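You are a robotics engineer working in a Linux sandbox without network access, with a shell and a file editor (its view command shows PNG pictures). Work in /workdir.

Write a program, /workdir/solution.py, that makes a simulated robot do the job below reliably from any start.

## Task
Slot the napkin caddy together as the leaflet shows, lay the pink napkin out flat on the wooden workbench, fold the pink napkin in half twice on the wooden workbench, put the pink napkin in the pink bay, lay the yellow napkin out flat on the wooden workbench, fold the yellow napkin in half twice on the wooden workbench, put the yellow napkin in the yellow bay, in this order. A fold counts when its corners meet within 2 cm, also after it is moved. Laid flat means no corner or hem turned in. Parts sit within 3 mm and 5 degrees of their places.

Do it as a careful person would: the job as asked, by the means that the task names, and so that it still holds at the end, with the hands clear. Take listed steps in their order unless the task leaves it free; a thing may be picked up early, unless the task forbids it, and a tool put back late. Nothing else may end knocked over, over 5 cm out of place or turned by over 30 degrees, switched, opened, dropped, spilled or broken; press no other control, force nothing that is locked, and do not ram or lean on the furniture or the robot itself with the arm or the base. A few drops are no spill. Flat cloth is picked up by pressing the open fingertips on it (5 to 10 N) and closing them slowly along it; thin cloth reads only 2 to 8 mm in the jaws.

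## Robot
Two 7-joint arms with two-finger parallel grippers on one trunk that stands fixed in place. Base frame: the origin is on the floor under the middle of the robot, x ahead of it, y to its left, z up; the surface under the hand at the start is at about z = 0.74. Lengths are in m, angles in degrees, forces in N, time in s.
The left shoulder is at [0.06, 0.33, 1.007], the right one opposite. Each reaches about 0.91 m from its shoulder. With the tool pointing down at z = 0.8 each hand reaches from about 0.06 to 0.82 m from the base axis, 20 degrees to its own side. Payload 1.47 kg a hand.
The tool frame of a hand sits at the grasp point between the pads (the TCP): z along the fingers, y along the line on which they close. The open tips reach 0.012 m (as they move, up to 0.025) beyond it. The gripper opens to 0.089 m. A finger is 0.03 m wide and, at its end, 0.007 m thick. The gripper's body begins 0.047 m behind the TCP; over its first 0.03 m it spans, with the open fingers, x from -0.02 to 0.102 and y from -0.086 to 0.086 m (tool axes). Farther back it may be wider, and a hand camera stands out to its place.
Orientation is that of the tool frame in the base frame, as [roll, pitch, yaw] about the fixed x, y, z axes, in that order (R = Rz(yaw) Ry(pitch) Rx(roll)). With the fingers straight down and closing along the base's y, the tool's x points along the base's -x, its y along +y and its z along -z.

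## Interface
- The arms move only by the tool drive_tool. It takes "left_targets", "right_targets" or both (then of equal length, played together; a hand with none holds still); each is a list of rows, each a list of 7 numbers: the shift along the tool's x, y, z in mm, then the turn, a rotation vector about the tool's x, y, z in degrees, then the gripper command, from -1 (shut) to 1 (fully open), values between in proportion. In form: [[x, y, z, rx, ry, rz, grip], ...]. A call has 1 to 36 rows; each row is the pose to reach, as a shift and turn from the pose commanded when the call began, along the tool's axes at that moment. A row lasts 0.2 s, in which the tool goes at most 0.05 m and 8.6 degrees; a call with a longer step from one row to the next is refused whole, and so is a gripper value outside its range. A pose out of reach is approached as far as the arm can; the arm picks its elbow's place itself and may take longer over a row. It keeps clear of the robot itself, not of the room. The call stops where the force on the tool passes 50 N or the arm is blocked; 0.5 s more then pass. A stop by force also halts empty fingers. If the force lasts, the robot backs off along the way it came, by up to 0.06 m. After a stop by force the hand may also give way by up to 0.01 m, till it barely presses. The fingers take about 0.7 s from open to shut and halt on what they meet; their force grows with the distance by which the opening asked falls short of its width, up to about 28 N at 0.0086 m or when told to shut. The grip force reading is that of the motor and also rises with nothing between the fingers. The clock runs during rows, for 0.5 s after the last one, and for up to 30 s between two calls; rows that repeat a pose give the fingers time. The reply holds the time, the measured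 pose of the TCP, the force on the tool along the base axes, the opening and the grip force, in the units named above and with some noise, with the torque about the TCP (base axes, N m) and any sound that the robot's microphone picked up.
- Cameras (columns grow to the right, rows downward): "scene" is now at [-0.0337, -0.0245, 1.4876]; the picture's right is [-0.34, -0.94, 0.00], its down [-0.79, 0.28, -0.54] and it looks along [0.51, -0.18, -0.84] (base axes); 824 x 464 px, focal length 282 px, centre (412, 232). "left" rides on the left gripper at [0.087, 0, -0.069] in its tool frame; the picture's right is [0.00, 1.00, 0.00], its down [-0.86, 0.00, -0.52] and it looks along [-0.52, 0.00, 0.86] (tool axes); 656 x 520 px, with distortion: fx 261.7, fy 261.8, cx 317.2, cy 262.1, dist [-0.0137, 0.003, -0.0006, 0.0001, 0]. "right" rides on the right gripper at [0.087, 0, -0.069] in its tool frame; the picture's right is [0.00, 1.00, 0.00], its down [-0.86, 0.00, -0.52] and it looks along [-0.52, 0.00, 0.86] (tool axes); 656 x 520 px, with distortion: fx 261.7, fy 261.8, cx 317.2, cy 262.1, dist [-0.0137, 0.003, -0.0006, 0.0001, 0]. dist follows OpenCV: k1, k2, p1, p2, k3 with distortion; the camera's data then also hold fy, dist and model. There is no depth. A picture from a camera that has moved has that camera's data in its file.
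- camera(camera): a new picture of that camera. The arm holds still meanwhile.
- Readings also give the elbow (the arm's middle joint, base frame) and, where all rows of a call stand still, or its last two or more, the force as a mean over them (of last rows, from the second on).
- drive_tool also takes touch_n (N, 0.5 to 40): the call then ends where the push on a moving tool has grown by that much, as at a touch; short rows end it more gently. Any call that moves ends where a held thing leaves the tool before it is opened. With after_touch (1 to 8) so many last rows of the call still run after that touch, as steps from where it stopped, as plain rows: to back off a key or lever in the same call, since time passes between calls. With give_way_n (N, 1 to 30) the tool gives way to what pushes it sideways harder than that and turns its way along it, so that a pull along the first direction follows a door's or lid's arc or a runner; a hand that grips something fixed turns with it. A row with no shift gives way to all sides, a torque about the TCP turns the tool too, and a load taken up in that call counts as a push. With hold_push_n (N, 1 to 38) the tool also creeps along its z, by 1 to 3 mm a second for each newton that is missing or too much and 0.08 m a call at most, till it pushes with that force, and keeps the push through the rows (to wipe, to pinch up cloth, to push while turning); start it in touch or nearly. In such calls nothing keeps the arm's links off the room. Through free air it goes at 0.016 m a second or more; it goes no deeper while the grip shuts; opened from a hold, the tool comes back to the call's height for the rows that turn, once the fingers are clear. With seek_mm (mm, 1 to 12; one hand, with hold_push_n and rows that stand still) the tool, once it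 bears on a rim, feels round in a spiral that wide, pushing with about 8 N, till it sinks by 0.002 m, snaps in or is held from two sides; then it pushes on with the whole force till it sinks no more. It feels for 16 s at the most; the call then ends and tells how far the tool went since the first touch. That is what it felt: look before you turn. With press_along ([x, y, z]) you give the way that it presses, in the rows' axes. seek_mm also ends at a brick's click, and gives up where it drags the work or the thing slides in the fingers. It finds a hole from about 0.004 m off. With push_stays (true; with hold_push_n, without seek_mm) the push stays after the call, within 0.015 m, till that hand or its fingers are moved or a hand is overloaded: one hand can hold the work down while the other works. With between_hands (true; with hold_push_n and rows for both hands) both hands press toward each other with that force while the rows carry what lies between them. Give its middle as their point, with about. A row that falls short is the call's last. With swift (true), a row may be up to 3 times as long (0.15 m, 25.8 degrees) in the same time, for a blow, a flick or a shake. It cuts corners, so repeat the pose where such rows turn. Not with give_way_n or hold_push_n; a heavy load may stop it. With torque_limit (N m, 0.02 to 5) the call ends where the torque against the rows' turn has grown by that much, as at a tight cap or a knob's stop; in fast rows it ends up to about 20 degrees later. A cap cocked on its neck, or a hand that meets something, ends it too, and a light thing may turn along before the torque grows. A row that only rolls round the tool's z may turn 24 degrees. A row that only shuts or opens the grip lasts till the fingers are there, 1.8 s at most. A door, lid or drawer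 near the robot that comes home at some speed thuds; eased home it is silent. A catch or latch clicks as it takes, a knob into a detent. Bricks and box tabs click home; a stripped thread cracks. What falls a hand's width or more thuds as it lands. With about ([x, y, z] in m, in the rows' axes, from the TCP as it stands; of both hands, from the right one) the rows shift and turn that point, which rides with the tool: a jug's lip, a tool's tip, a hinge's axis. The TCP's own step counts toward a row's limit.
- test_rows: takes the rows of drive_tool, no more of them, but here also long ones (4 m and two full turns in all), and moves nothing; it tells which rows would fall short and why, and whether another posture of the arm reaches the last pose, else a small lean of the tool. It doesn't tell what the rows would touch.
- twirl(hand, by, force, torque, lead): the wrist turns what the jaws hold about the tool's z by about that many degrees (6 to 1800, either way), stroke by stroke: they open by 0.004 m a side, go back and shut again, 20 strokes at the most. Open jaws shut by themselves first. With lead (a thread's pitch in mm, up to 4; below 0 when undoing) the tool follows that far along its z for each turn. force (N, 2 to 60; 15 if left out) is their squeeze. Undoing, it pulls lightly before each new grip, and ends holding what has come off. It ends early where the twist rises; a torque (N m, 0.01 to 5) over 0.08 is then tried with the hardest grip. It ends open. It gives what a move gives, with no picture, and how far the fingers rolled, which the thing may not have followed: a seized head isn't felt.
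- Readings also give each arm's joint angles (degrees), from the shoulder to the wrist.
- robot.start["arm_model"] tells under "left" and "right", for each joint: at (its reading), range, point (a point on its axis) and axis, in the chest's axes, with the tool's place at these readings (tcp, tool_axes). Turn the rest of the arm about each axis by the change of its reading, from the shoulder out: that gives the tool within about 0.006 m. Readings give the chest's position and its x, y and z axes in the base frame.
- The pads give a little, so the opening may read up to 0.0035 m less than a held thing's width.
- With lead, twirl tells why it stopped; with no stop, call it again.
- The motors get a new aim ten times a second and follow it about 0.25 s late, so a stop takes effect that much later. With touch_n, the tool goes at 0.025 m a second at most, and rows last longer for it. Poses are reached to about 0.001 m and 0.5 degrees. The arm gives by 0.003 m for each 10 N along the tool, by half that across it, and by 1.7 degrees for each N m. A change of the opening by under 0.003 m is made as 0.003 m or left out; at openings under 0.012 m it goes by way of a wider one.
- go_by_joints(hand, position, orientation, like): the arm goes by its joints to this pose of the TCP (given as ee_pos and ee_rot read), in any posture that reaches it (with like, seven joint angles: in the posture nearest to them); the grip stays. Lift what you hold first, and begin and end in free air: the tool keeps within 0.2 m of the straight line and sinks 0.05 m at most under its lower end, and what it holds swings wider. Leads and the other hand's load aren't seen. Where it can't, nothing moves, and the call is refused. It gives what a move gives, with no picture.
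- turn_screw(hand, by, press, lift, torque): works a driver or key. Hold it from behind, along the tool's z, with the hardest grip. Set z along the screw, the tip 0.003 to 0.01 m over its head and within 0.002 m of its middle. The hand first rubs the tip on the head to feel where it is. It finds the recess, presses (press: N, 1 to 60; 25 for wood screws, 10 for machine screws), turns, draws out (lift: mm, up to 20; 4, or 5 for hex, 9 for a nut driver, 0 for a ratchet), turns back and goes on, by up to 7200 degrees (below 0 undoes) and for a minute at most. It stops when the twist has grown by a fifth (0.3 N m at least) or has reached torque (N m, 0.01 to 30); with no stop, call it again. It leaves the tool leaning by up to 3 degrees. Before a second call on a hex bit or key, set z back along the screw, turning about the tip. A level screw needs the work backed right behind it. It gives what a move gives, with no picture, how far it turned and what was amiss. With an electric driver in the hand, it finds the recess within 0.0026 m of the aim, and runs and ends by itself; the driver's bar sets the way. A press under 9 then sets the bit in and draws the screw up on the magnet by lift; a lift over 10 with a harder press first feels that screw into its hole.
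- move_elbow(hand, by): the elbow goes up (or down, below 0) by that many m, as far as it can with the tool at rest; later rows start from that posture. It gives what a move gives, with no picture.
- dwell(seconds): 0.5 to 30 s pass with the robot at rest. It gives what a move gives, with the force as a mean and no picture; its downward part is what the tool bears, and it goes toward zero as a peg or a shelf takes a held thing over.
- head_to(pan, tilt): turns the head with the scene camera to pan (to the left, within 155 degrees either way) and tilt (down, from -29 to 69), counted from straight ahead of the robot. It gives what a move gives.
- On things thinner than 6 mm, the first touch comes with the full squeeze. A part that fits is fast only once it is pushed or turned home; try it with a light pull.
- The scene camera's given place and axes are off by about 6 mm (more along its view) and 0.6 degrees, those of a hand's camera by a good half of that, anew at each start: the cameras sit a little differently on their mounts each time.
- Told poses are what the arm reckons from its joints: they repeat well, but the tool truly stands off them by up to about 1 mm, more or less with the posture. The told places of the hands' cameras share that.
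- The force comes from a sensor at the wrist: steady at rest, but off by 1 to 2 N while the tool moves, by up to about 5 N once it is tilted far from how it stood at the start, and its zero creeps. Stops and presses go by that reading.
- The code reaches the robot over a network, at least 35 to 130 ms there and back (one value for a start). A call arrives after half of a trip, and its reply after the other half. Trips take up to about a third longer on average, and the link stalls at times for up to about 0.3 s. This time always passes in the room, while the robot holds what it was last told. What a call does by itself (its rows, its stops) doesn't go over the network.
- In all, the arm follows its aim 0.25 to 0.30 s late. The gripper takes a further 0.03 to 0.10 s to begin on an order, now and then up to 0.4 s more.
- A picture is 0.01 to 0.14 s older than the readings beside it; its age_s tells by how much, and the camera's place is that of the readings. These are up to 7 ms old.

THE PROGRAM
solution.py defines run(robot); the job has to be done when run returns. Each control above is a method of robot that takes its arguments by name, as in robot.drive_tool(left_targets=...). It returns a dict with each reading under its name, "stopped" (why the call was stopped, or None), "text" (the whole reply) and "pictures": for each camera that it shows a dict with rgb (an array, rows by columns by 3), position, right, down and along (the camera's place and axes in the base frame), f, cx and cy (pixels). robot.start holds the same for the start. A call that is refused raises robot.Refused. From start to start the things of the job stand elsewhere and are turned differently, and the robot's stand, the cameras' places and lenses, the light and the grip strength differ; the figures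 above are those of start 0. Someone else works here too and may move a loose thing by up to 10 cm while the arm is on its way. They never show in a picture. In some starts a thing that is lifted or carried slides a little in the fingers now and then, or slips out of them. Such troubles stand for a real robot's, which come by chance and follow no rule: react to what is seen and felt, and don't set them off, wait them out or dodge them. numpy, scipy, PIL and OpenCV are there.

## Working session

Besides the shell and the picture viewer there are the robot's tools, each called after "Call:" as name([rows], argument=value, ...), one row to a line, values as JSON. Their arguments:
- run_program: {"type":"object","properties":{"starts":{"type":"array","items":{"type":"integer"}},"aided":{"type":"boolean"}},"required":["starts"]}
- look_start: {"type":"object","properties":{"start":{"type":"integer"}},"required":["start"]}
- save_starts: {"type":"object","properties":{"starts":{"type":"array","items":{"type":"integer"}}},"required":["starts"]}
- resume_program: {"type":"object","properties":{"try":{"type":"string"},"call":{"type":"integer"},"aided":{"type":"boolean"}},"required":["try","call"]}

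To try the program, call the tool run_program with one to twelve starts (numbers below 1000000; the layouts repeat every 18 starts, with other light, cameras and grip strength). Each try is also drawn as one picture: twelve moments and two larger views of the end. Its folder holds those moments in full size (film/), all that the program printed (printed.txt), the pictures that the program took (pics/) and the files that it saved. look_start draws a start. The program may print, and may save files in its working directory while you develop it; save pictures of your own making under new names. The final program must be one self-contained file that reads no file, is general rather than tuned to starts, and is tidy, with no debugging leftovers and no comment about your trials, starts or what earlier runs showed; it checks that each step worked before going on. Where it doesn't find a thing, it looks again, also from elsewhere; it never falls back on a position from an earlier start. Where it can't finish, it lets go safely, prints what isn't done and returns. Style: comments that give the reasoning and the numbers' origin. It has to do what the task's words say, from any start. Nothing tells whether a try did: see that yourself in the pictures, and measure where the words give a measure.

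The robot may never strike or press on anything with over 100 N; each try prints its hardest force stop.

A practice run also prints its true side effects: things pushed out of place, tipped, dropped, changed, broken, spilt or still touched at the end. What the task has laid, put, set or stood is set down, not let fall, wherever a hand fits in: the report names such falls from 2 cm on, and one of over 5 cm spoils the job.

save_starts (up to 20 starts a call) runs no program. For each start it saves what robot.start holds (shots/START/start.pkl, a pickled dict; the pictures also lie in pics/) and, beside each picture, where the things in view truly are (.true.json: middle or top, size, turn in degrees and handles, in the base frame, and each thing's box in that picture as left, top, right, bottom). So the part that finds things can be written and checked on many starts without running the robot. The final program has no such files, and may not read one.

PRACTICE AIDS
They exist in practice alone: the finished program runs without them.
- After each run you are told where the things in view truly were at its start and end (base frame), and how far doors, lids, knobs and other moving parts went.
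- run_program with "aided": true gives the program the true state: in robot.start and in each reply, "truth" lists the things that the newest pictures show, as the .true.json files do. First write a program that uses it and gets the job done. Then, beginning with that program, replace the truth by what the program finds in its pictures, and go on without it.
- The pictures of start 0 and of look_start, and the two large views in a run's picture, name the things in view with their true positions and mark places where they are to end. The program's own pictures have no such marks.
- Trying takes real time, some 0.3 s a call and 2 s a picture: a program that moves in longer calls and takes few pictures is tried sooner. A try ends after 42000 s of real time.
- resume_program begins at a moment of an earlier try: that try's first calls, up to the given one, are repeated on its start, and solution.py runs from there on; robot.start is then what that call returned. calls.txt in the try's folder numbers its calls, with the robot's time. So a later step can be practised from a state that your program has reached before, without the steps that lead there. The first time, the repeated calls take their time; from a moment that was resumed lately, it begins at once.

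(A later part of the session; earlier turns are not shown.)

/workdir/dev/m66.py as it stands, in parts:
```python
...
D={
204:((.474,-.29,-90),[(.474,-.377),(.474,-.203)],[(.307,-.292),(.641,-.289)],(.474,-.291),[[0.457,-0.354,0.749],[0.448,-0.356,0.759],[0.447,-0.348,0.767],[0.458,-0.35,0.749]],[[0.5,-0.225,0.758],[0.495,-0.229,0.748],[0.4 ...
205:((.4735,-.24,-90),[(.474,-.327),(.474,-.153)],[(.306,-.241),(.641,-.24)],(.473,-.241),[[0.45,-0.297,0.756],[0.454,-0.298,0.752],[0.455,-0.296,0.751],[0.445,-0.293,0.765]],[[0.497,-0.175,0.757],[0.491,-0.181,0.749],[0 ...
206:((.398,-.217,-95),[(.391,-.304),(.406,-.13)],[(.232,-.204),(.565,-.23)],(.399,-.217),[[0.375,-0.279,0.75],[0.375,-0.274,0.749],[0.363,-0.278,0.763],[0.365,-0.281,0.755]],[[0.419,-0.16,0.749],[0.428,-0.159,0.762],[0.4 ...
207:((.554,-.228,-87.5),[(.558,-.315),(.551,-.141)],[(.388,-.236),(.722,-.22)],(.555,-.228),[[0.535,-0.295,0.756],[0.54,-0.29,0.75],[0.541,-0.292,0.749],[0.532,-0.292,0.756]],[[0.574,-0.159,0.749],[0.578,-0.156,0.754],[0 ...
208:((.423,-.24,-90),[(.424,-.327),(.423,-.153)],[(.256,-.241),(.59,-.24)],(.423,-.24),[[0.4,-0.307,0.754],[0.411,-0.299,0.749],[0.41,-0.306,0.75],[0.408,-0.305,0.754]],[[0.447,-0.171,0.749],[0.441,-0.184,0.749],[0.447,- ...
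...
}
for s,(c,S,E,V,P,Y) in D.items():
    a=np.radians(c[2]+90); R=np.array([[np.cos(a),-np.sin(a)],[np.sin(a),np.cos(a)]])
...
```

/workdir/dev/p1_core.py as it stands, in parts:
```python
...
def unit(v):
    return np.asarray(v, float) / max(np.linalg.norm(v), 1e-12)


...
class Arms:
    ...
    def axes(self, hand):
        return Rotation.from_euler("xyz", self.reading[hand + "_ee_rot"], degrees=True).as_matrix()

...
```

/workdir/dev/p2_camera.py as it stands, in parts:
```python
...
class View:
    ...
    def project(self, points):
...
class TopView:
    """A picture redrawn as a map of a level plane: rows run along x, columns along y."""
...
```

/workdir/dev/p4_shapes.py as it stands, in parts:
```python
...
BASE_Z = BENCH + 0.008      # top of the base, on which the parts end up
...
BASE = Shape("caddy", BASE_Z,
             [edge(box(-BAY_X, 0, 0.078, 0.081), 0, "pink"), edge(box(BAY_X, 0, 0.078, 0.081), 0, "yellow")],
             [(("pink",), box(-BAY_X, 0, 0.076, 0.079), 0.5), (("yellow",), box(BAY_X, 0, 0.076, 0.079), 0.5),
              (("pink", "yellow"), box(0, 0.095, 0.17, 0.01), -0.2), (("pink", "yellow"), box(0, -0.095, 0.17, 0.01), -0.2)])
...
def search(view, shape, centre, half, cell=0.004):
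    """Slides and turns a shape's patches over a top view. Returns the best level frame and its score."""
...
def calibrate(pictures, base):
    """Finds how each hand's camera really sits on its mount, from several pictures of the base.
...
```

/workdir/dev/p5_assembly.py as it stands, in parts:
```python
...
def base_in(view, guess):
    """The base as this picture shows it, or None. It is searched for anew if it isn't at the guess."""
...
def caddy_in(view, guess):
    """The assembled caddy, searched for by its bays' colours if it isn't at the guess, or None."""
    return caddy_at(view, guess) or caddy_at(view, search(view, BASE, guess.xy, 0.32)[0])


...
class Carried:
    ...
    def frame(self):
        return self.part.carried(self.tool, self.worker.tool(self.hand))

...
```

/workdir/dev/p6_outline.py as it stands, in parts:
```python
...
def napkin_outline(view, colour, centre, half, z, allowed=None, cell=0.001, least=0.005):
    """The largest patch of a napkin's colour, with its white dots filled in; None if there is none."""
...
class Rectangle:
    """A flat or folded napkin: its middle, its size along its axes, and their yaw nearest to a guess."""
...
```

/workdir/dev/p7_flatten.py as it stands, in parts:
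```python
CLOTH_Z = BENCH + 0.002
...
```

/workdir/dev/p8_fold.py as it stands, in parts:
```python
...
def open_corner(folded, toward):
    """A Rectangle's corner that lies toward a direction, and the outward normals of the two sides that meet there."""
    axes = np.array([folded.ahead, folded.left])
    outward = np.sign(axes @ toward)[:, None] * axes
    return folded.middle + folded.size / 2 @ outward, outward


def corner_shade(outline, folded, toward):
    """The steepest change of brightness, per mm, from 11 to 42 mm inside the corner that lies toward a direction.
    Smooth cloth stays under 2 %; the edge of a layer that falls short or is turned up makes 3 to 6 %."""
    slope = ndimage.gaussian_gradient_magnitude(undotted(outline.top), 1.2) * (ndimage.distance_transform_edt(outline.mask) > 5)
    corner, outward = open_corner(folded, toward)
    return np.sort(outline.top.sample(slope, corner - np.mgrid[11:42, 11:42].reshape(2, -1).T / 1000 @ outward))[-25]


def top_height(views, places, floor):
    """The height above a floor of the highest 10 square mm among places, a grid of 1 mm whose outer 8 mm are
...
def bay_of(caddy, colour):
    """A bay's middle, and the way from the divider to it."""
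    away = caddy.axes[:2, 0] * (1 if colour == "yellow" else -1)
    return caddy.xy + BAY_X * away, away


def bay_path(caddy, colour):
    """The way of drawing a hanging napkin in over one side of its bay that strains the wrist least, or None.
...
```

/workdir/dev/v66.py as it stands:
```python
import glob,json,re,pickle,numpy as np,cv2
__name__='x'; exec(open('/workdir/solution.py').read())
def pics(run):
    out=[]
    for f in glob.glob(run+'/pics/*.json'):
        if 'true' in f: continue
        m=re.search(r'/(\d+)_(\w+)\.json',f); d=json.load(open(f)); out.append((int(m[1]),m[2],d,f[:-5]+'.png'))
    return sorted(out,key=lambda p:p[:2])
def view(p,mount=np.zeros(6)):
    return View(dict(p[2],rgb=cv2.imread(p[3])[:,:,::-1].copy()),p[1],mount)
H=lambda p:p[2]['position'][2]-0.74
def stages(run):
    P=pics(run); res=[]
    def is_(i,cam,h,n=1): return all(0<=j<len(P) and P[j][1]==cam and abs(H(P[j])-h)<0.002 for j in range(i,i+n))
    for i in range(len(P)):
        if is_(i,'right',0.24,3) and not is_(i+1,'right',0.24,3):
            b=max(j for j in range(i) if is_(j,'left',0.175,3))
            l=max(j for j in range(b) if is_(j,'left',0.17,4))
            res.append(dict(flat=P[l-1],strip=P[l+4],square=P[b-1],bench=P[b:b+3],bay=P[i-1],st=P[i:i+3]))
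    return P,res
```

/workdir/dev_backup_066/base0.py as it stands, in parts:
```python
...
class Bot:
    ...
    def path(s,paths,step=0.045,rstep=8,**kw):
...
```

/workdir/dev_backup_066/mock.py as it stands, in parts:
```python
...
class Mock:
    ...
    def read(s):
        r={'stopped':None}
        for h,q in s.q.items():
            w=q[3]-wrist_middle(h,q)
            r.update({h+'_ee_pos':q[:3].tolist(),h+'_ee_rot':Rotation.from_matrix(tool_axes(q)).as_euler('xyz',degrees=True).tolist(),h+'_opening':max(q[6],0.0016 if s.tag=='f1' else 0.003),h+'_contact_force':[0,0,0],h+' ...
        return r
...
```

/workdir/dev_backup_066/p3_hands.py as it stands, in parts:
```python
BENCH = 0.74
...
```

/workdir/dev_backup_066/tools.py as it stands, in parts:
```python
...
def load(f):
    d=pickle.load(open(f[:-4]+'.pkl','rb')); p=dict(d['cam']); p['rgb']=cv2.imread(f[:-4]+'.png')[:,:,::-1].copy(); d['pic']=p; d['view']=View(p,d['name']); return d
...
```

```bash
cd /workdir && cat > dev/v66b.py <<'EOF'
exec(open('/workdir/dev/v66.py').read())
import sys
for s in range(204+int(sys.argv[1]),216,2):
    run=f'runs/066_start{s}'; P,res=stages(run); hand=[p for p in P if p[1]!='scene']
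    v=view(hand[0]); base=base_in(v,search(v,BASE,v.frame.xy,0.32)[0])
    base,mounts,strain=calibrate([view(p) for p in hand[1:11]],base)
    if len(res)==1:
        def last(cam,h,n,before): return max(j for j in range(before-n+1) if all(P[k][1]==cam and abs(H(P[k])-h)<0.002 for k in range(j,j+n)))
        l=last('left',0.17,4,len(P)); f=max(j for j in range(l+5,len(P)) if P[j][1]=='right' and abs(H(P[j])-0.3)<0.002 and P[j-1][1]=='left' and P[j+1][1]=='left') 
        res.append(dict(flat=P[l-1],strip=P[l+4],square=P[f-1],bench=None,bay=P[-1],st=None))
    pickle.dump((mounts,base.xy,base.yaw,res),open(f'/tmp/r{s}.pkl','wb'))
    V=lambda p:view(p,mounts[p[1]]); tiles=[]
    for colour,r in zip(('pink','yellow'),res):
        o=f'{s} {colour[0]}'
        for k,half in (('flat',0.16),('strip',0.16),('square',0.1)):
            v=V(r[k]); c=v.frame.xy
            ol=napkin_outline(v,colour,c,0.25,CLOTH_Z,lambda t:(np.abs((t.grid-base.xy)@base.axes[:2,:2])>(0.19,0.1)).any(-1)); R=Rectangle(ol,0)
            o+=' | %s %s gap %.0f'%(k,(R.size*1000).round().astype(int),1000*R.gaps.max())
            tiles.append(cv2.resize(TopView(v,R.middle,half,CLOTH_Z,half/110).rgb[::-1,::-1],(220,220)))
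        if r['bench']:
            corner,outward=open_corner(R,-R.ahead-R.left); G=np.moveaxis(np.mgrid[-7:28,-7:28],0,-1)/1000
            o+=' top %.0f'%(1000*top_height([V(p) for p in r['bench']],corner-G@outward,BENCH))
        v=V(r['bay']); cad=caddy_in(v,base); m,away=bay_of(cad,colour)
        ol=napkin_outline(v,colour,m,0.13,BASE_Z+0.007,dotted,least=0.002); R=Rectangle(ol,cad.yaw); path=bay_path(cad,colour); drawn=unit(path[-1][:2]-path[0][:2])
        o+=' | bay %s shade %.0f'%((R.size*1000).round().astype(int),1000*corner_shade(ol,R,drawn-away))
        if r['st']:
            corner,outward=open_corner(R,drawn-away); o+=' top %.0f'%(1000*top_height([V(p) for p in r['st']],corner-G@outward,BASE_Z))
        tiles.append(cv2.resize(TopView(v,m,0.1,BASE_Z+0.004,0.1/110).rgb[::-1,::-1],(220,220))); print(o,flush=True)
    row=np.hstack(tiles).copy(); cv2.putText(row,str(s),(2,14),0,0.5,(0,0,255),2); cv2.imwrite(f'/tmp/row{s}.png',row[:,:,::-1])
EOF
(python3 dev/v66b.py 0 > /tmp/o0.txt 2>&1 & python3 dev/v66b.py 1 > /tmp/o1.txt 2>&1; wait); cat /tmp/o0.txt /tmp/o1.txt | sort; python3 -c "
import cv2,numpy as np
for n,r in (('a',range(204,210)),('b',range(210,216))): cv2.imwrite(f'/workdir/dev/stages_{n}.png',np.vstack([cv2.imread(f'/tmp/row{s}.png') for s in r]))"
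```

```text
                       ~~~~~~~~~^^^^^^^^^^^^^^^^^^^^^^^^^^^^^^^^^^^^
                       ~~~~~~~~~^^^^^^^^^^^^^^^^^^^^^^^^^^^^^^^^^^^^
    base,mounts,strain=calibrate([view(p) for p in hand[1:11]],base)
    base,mounts,strain=calibrate([view(p) for p in hand[1:11]],base)
  File "/workdir/dev/v66b.py", line 6, in <module>
  File "/workdir/dev/v66b.py", line 6, in <module>
  File "<string>", line 562, in fit
  File "<string>", line 562, in fit
  File "<string>", line 577, in calibrate
  File "<string>", line 577, in calibrate
AttributeError: 'NoneType' object has no attribute 'nudged'
AttributeError: 'NoneType' object has no attribute 'nudged'
Traceback (most recent call last):
Traceback (most recent call last):[ WARN:0@0.010] global loadsave.cpp:275 findDecoder imread_('/tmp/row204.png'): can't open/read file: check file path/integrity
[ WARN:0@0.010] global loadsave.cpp:275 findDecoder imread_('/tmp/row205.png'): can't open/read file: check file path/integrity
[ WARN:0@0.010] global loadsave.cpp:275 findDecoder imread_('/tmp/row206.png'): can't open/read file: check file path/integrity
[ WARN:0@0.010] global loadsave.cpp:275 findDecoder imread_('/tmp/row207.png'): can't open/read file: check file path/integrity
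[ WARN:0@0.010] global loadsave.cpp:275 findDecoder imread_('/tmp/row208.png'): can't open/read file: check file path/integrity
[ WARN:0@0.010] global loadsave.cpp:275 findDecoder imread_('/tmp/row209.png'): can't open/read file: check file path/integrity
Traceback (most recent call last):
  File "<string>", line 3, in <module>
    for n,r in (('a',range(204,210)),('b',range(210,216))): cv2.imwrite(f'/workdir/dev/stages_{n}.png',np.vstack([cv2.imread(f'/tmp/row{s}.png') for s in r]))
                                                            ~~~~~~~~~~~^^^^^^^^^^^^^^^^^^^^^^^^^^^^^^^^^^^^^^^^^^^^^^^^^^^^^^^^^^^^^^^^^^^^^^^^^^^^^^^^^^^^^^^
cv2.error: OpenCV(4.12.0) :-1: error: (-5:Bad argument) in function 'imwrite'
> Overload resolution failed:
>  - img data type = object is not supported
>  - Expected Ptr<cv::UMat> for argument 'img'
```

```bash
cd /workdir && ls runs/066_start204/pics/*.json | head -16 | xargs -n1 basename | tr '\n' ' '; sed -i "s/hand=\[p for p in P if p\[1\]!='scene'\]/hand=[p for p in P if p[1]!='scene' and p[0]>0]/" dev/v66b.py
(python3 dev/v66b.py 0 > /tmp/o0.txt 2>&1 & python3 dev/v66b.py 1 > /tmp/o1.txt 2>&1; wait); echo; cat /tmp/o0.txt /tmp/o1.txt | sort; python3 -c "
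import cv2,numpy as np
for n,r in (('a',range(204,210)),('b',range(210,216))): cv2.imwrite(f'/workdir/dev/stages_{n}.png',np.vstack([cv2.imread(f'/tmp/row{s}.png') for s in r]))"
```

```text
000_left.json 000_right.json 000_scene.json 005_scene.json 008_right.json 015_left.json 018_left.json 022_left.json 027_left.json 031_left.json 037_right.json 041_right.json 045_right.json 049_right.json 053_right.json 057_scene.json 
204 p | flat [251 254] gap 5 | strip [128 257] gap 2 | square [129 128] gap 3 top 10 | bay [134 127] shade 21 top 6
204 y | flat [250 253] gap 8 | strip [127 255] gap 2 | square [128 127] gap 2 top 8 | bay [130 128] shade 10 top 7
205 p | flat [251 252] gap 5 | strip [127 257] gap 3 | square [131 129] gap 6 top 6 | bay [129 125] shade 21 top 6
205 y | flat [250 253] gap 8 | strip [126 257] gap 2 | square [128 128] gap 2 top 7 | bay [131 127] shade 9 top 7
206 p | flat [250 253] gap 3 | strip [125 257] gap 3 | square [130 128] gap 3 top 10 | bay [131 126] shade 9 top 12
206 y | flat [252 252] gap 5 | strip [126 257] gap 3 | square [129 128] gap 2 top 9 | bay [133 129] shade 8 top 11
207 p | flat [253 252] gap 5 | strip [127 255] gap 3 | square [130 127] gap 4 top 12 | bay [128 126] shade 8 top 9
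207 y | flat [252 252] gap 6 | strip [126 256] gap 3 | square [129 128] gap 4 top 8 | bay [128 128] shade 9 top 7
208 p | flat [252 254] gap 4 | strip [127 257] gap 2 | square [129 129] gap 2 top 7 | bay [127 129] shade 10 top 9
208 y | flat [252 253] gap 8 | strip [126 258] gap 5 | square [127 129] gap 5 top 4 | bay [129 129] shade 15 top 5
209 p | flat [252 255] gap 6 | strip [126 258] gap 3 | square [129 129] gap 2 top 11 | bay [127 130] shade 12 top 9
209 y | flat [256 251] gap 4 | strip [127 259] gap 4 | square [130 128] gap 4 top 8 | bay [126 127] shade 10 top 12
210 p | flat [252 254] gap 4 | strip [125 260] gap 5 | square [128 130] gap 2 top 11 | bay [126 127] shade 12 top 9
210 y | flat [252 253] gap 5 | strip [127 256] gap 3 | square [128 127] gap 3 top 9 | bay [130 130] shade 9 top 9
211 p | flat [251 253] gap 6 | strip [127 257] gap 4 | square [129 129] gap 4 top 9 | bay [131 127] shade 8 top 8
211 y | flat [253 251] gap 5 | strip [125 256] gap 3 | square [128 128] gap 3 top 9 | bay [128 128] shade 10 top 7
212 p | flat [252 255] gap 5 | strip [127 257] gap 3 | square [130 129] gap 4 top 10 | bay [134 128] shade 9 top 7
212 y | flat [256 254] gap 5 | strip [127 257] gap 3 | square [129 129] gap 4 | bay [128 127] shade 16
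213 p | flat [252 252] gap 5 | strip [127 255] gap 2 | square [130 128] gap 4 top 7 | bay [131 130] shade 14 top 6
213 y | flat [252 253] gap 7 | strip [126 257] gap 2 | square [129 129] gap 2 top 9 | bay [132 128] shade 9 top 9
214 p | flat [254 251] gap 3 | strip [127 256] gap 2 | square [129 127] gap 3 top 13 | bay [134 127] shade 10 top 7
214 y | flat [250 252] gap 5 | strip [127 257] gap 3 | square [129 128] gap 4 top 8 | bay [129 127] shade 7 top 7
215 p | flat [251 254] gap 7 | strip [127 257] gap 4 | square [130 129] gap 3 top 7 | bay [130 128] shade 13 top 8
215 y | flat [254 255] gap 3 | strip [127 257] gap 3 | square [128 128] gap 2 top 8 | bay [131 128] shade 18 top 9
```

View /workdir/dev/stages_a.png

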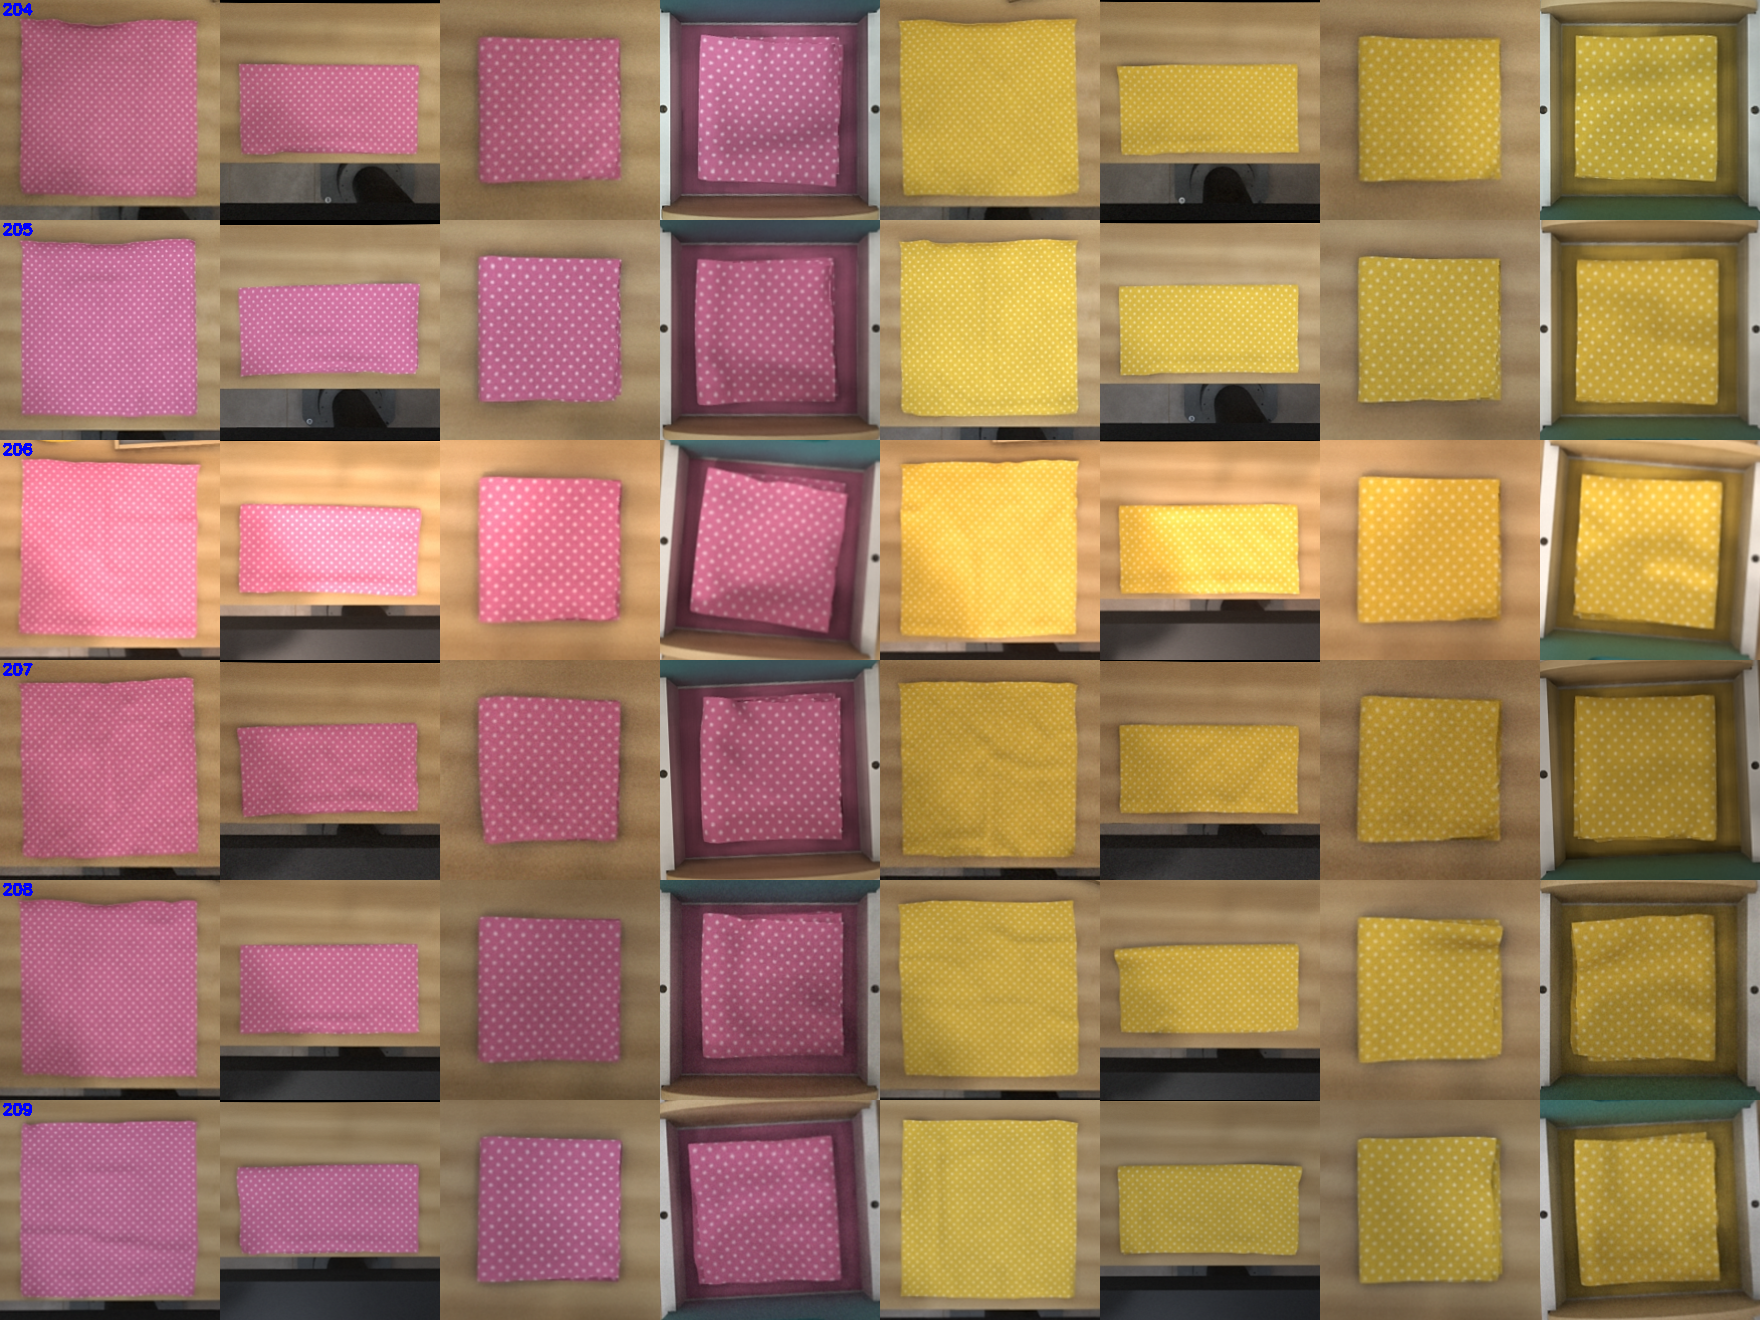

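View /workdir/dev/stages_b.png

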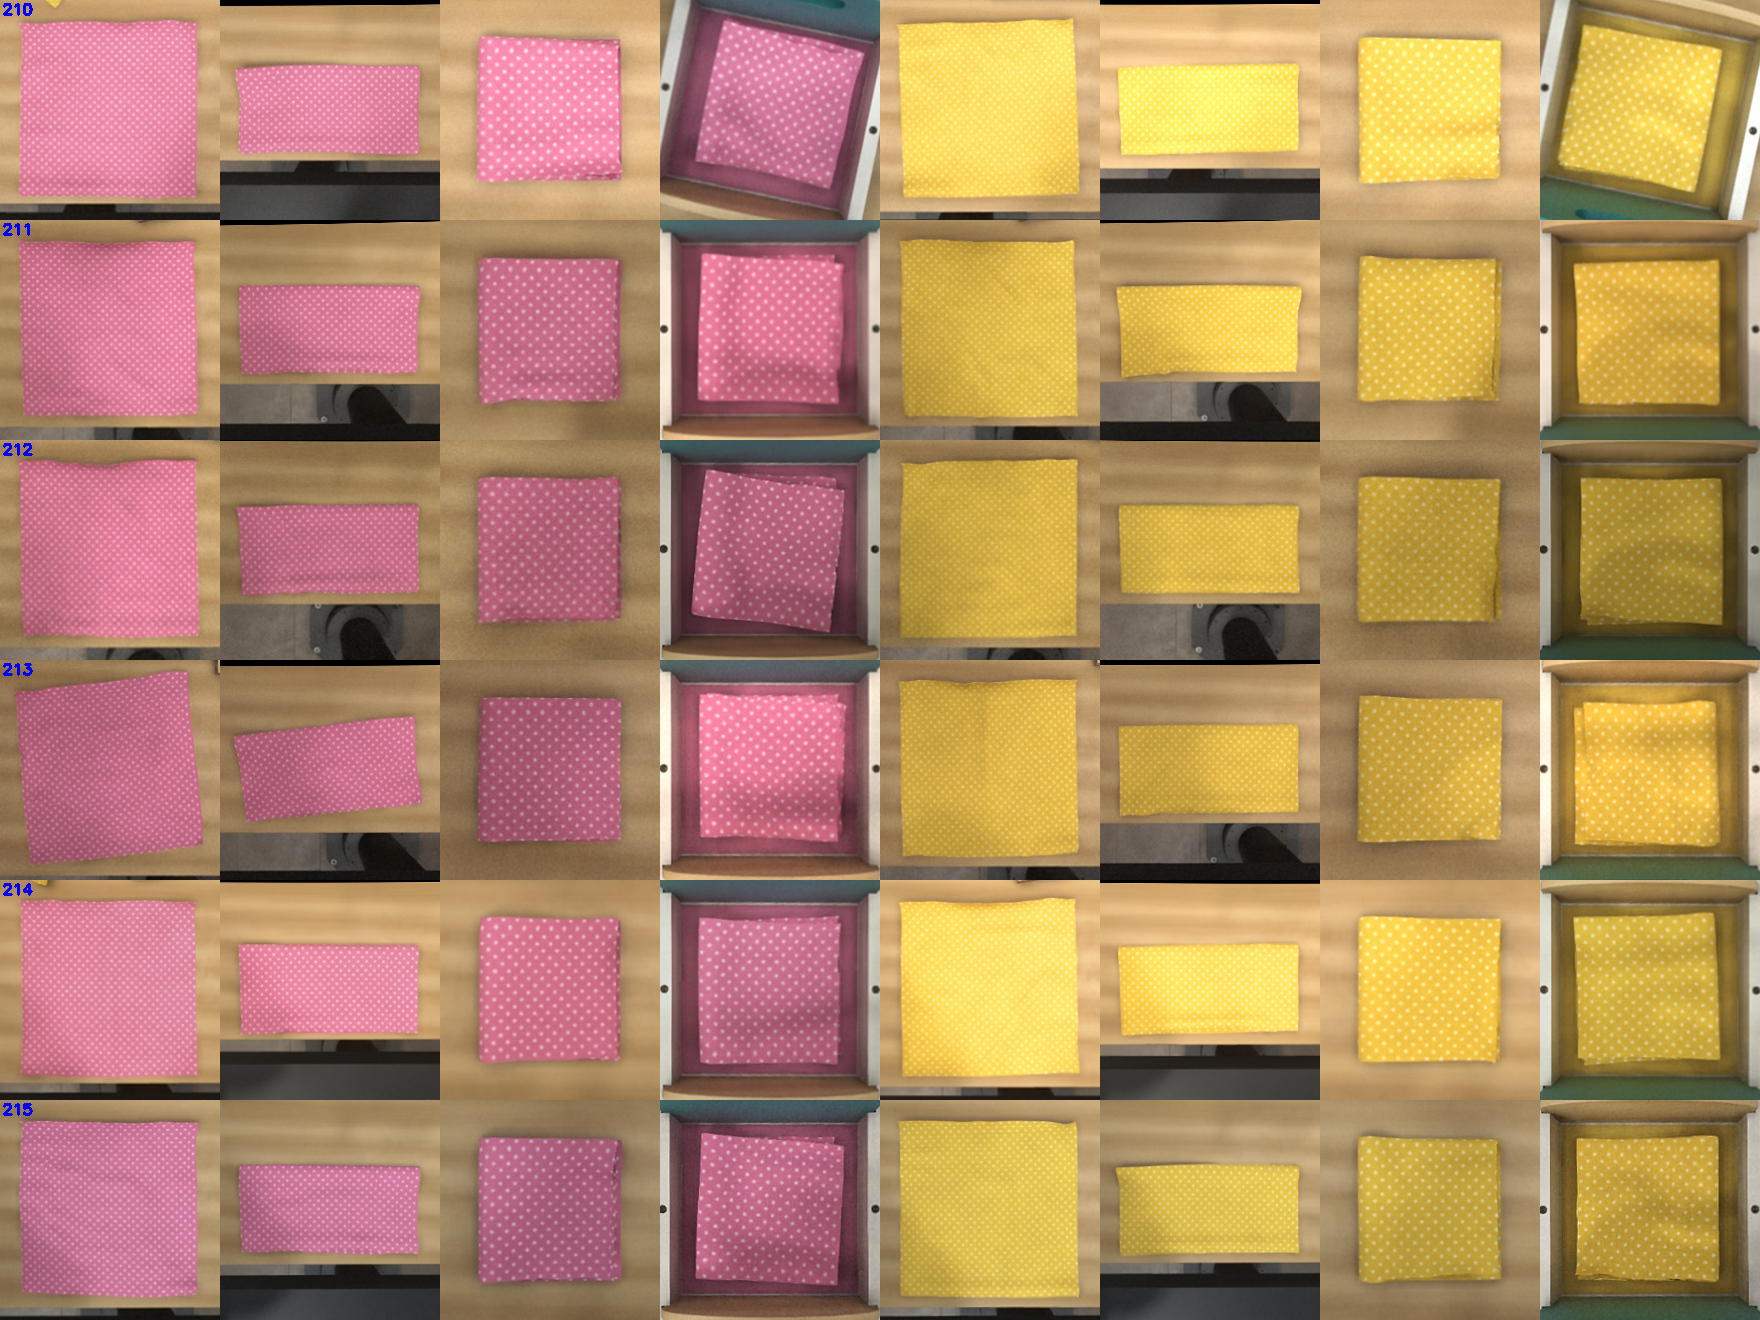

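```bash
cd /workdir && cat > dev/v66c.py <<'EOF'
exec(open('/workdir/dev/v66.py').read())
src=open('/workdir/dev/m66.py').read(); exec(src[:src.index('for s,(c,S')])
rows=[]
for s,ci in ((204,0),(205,0),(206,0),(215,1)):
    mounts,xy,yaw,res=pickle.load(open(f'/tmp/r{s}.pkl','rb')); r=res[ci]; C=np.array(D[s][4+ci]); P=pics(f'runs/066_start{s}')
    later=[p for p in P if p[1]=='right' and p[0]>r['st'][2][0] and abs(H(p)-0.3)<0.002][-1:] or [r['bay']]
    row=[]
    for p in [r['bay'],*r['st'],*later]:
        v=view(p,mounts['right']); c=v.project(C.mean(0)); k=6
        im=cv2.resize(cv2.getRectSubPix(v.rgb,(50,50),tuple(map(float,c))),None,fx=k,fy=k,interpolation=cv2.INTER_CUBIC)
        for q,z in zip(v.project(C),C[:,2]): cv2.circle(im,tuple((((q-c)+25)*k).astype(int).tolist()),3,(0,255,0) if z==C[:,2].max() else (0,0,255),1)
        cv2.putText(im,'%d #%d'%(s,p[0]),(2,14),0,0.5,(255,255,255),1); row.append(im)
    rows.append(np.hstack(row))
cv2.imwrite('dev/corner204.png',np.vstack(rows)[:,:,::-1])
EOF
python3 dev/v66c.py; grep -il "stop\|thud\|left the tool\|slip" runs/066_start*/calls.txt; tail -3 runs/066_start204/calls.txt; cat runs/066_start204/printed.txt
```

```text
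1484 2557.3 s drive_tool
1485 2559.5 s go_by_joints
1486 2561.4 s drive_tool
Starting this napkin over: the hem of the pink napkin could not be gripped.
Starting this napkin over: the second fold of the pink napkin is uneven.
```

View /workdir/dev/corner204.png

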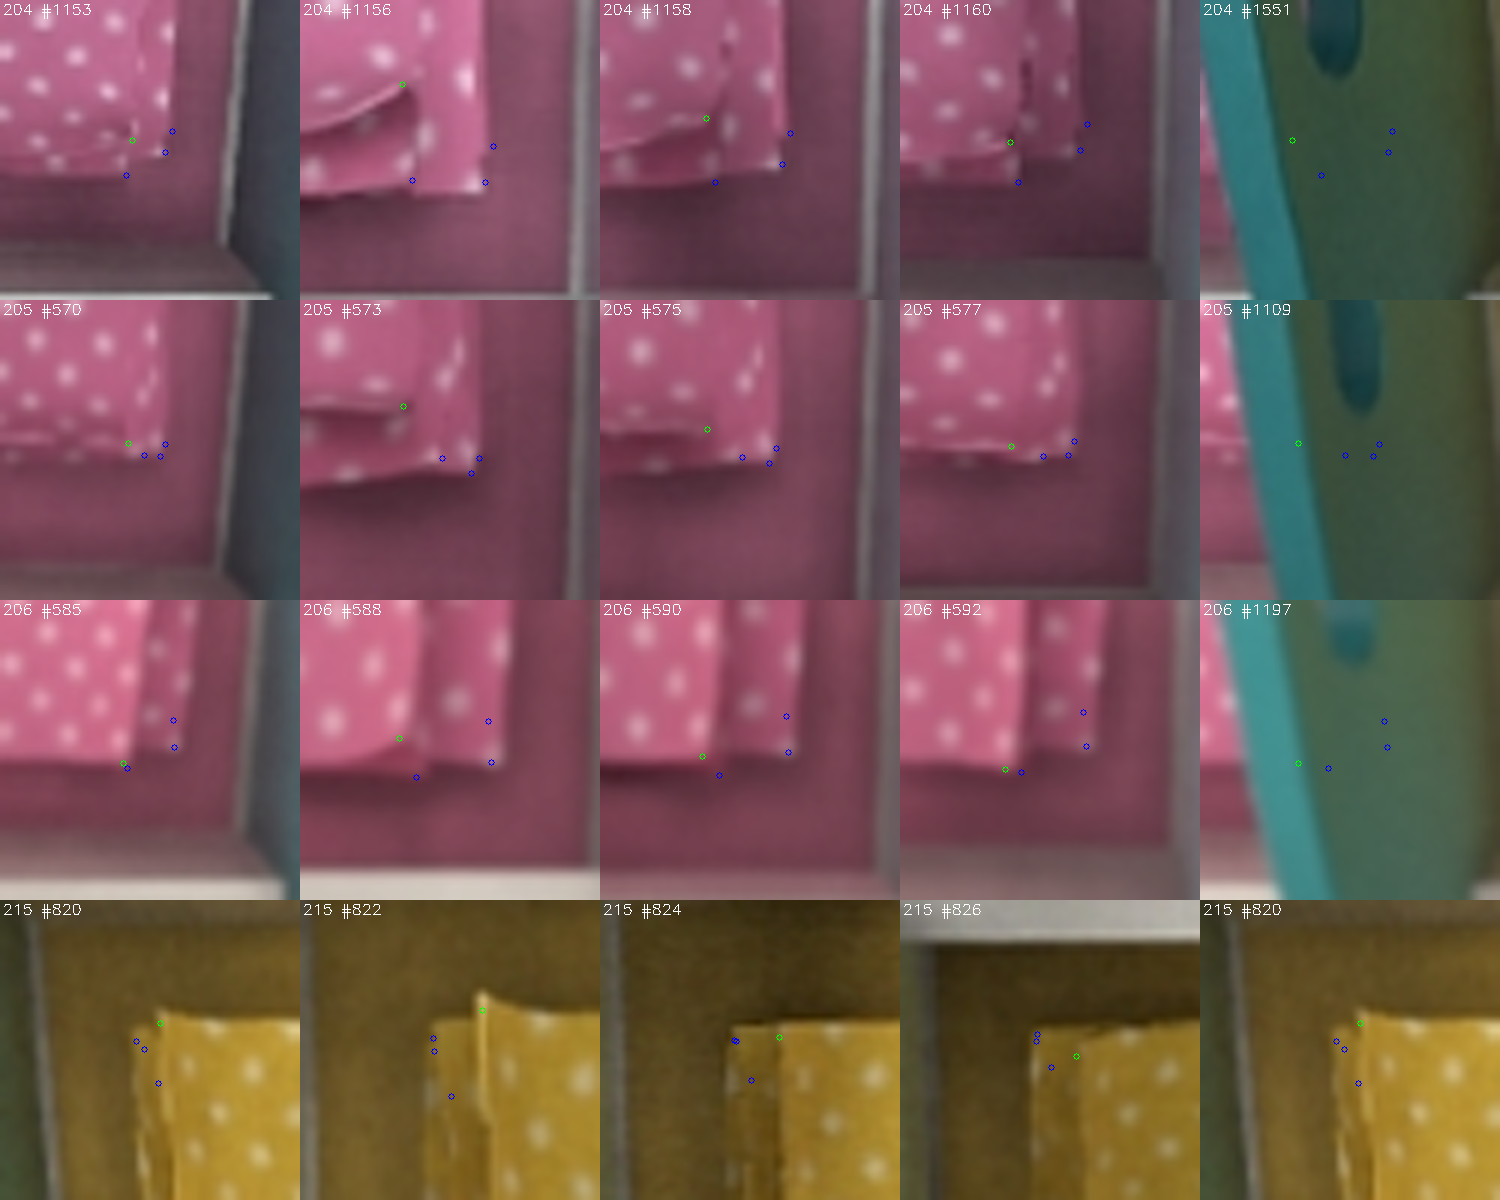

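```bash
cd /workdir && cmp solution.py dev/solution_066.py && echo "same as tested"; wc -l solution.py; python3 -m py_compile solution.py && echo compiles; grep -n "^import\|^from" solution.py; echo "--- file access / truth / leftovers:"; grep -n -i -E "open\(|imwrite|imread|pickle|np\.load|np\.save|truth|\.json|debug|TODO|trial|start [0-9]|earlier run" solution.py; echo "--- end"; ls /workdir
```

```text
same as tested
2195 solution.py
compiles
6:import itertools
8:import cv2
9:import numpy as np
10:from scipy import ndimage
11:from scipy.optimize import least_squares
12:from scipy.spatial import cKDTree
13:from scipy.spatial.transform import Rotation
--- file access / truth / leftovers:
1733:def lies_open(outline):
1755:        if lies_flat(outline) or not lies_open(outline):
1787:        if laid and laid.turns_over and not stuck and lies_open(outline):
1789:            if lies_open(outline):
--- end
__pycache__
dev
dev_backup_050
dev_backup_051
dev_backup_052
dev_backup_054
dev_backup_056
dev_backup_057
dev_backup_058
dev_backup_062
dev_backup_063
dev_backup_064
dev_backup_065
dev_backup_065b
dev_backup_066
pics
runs
shots
solution.py
start0
```

```bash
cd /workdir; ls runs | tail -n 14; for d in $(ls -d runs/*066* 2>/dev/null); do echo "== $d"; tail -n 2 $d/printed.txt 2>/dev/null | cut -c1-200; done
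```

```text
065_start202
065_start203
066_start204
066_start205
066_start206
066_start207
066_start208
066_start209
066_start210
066_start211
066_start212
066_start213
066_start214
066_start215
== runs/066_start204
Starting this napkin over: the hem of the pink napkin could not be gripped.
Starting this napkin over: the second fold of the pink napkin is uneven.
== runs/066_start205
Starting this napkin over: the corners of the folded yellow napkin stand apart.
== runs/066_start206
== runs/066_start207
Starting this napkin over: the second fold of the pink napkin is uneven.
Starting this napkin over: the yellow napkin could not be gripped at the bench's edge.
== runs/066_start208
== runs/066_start209
Starting this napkin over: the hem of the yellow napkin could not be gripped.
Starting this napkin over: the first fold of the yellow napkin is uneven.
== runs/066_start210
== runs/066_start211
Starting this napkin over: the pink napkin could not be gripped at the bench's edge.
== runs/066_start212
Starting this napkin over: the pink napkin could not be gripped at the bench's edge.
== runs/066_start213
Starting this napkin over: the second fold of the yellow napkin is uneven.
== runs/066_start214
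Starting this napkin over: the corners of the folded pink napkin stand apart.
== runs/066_start215
```

```bash
cd /workdir && echo "--- all printed lines"; cat runs/066_start*/printed.txt | sort | uniq -c | sort -rn; echo "--- files"; ls runs/066_start204; echo "--- slip/drop words in the logs"; grep -i -h -o -E ".{0,60}(slip|slid|left the tool|leaves the tool|thud|dropp|fell).{0,60}" runs/066_start*/*.txt | sort | uniq -c | sort -rn | head -n 20; echo "--- calls.txt sample"; sed -n 1,6p runs/066_start204/calls.txt | cut -c1-220; echo "--- slips.py"; sed -n 1,30p dev/slips.py
```

```text
--- all printed lines
      3 Starting this napkin over: the second fold of the pink napkin is uneven.
      2 Starting this napkin over: the pink napkin could not be gripped at the bench's edge.
      2 Starting this napkin over: the hem of the yellow napkin could not be gripped.
      2 Starting this napkin over: the hem of the pink napkin could not be gripped.
      1 Starting this napkin over: the yellow napkin could not be gripped at the bench's edge.
      1 Starting this napkin over: the second fold of the yellow napkin is uneven.
      1 Starting this napkin over: the first fold of the yellow napkin is uneven.
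      1 Starting this napkin over: the corners of the folded yellow napkin stand apart.
      1 Starting this napkin over: the corners of the folded pink napkin stand apart.
--- files
calls.txt
film
film.png
pics
printed.txt
solution.py
--- slip/drop words in the logs
--- calls.txt sample
1 2.3 s go_by_joints
2 5.5 s go_by_joints
3 6.6 s drive_tool
4 6.7 s camera
5 9.7 s go_by_joints
6 11.6 s drive_tool
--- slips.py
import pickle,re,glob,sys
for r in sys.argv[1:]:
    L=open('runs/%s/log.txt'%r).read().split('\n')
    i=[k for k,l in enumerate(L) if 'left the tool' in l][0]
    print('==',r); 
    g=[l for l in L[:i] if 'GRIP' in l]; print(g[-1] if g else None)
    for l in L[i:i+1]: print('  ',l[:130])
    pics=[re.search(r'pic (v\d+)',l).group(1) for l in L[i:] if 'pic v' in l][:2]
    pre=[re.search(r'pic (v\d+)',l).group(1) for l in L[:i] if 'pic v' in l][-1:]
    for p in pre+pics:
        d=pickle.load(open('runs/%s/%s.pkl'%(r,p),'rb'))
        print(' ',p,[(t['name'][6:],t['centre'],t['yaw'],t['tilt']) for t in d['truth'] or [] if g[-1].split('GRIP ')[1].split()[0] in t['name'] or t['name'] in ('napkin caddy','caddy base')])
```

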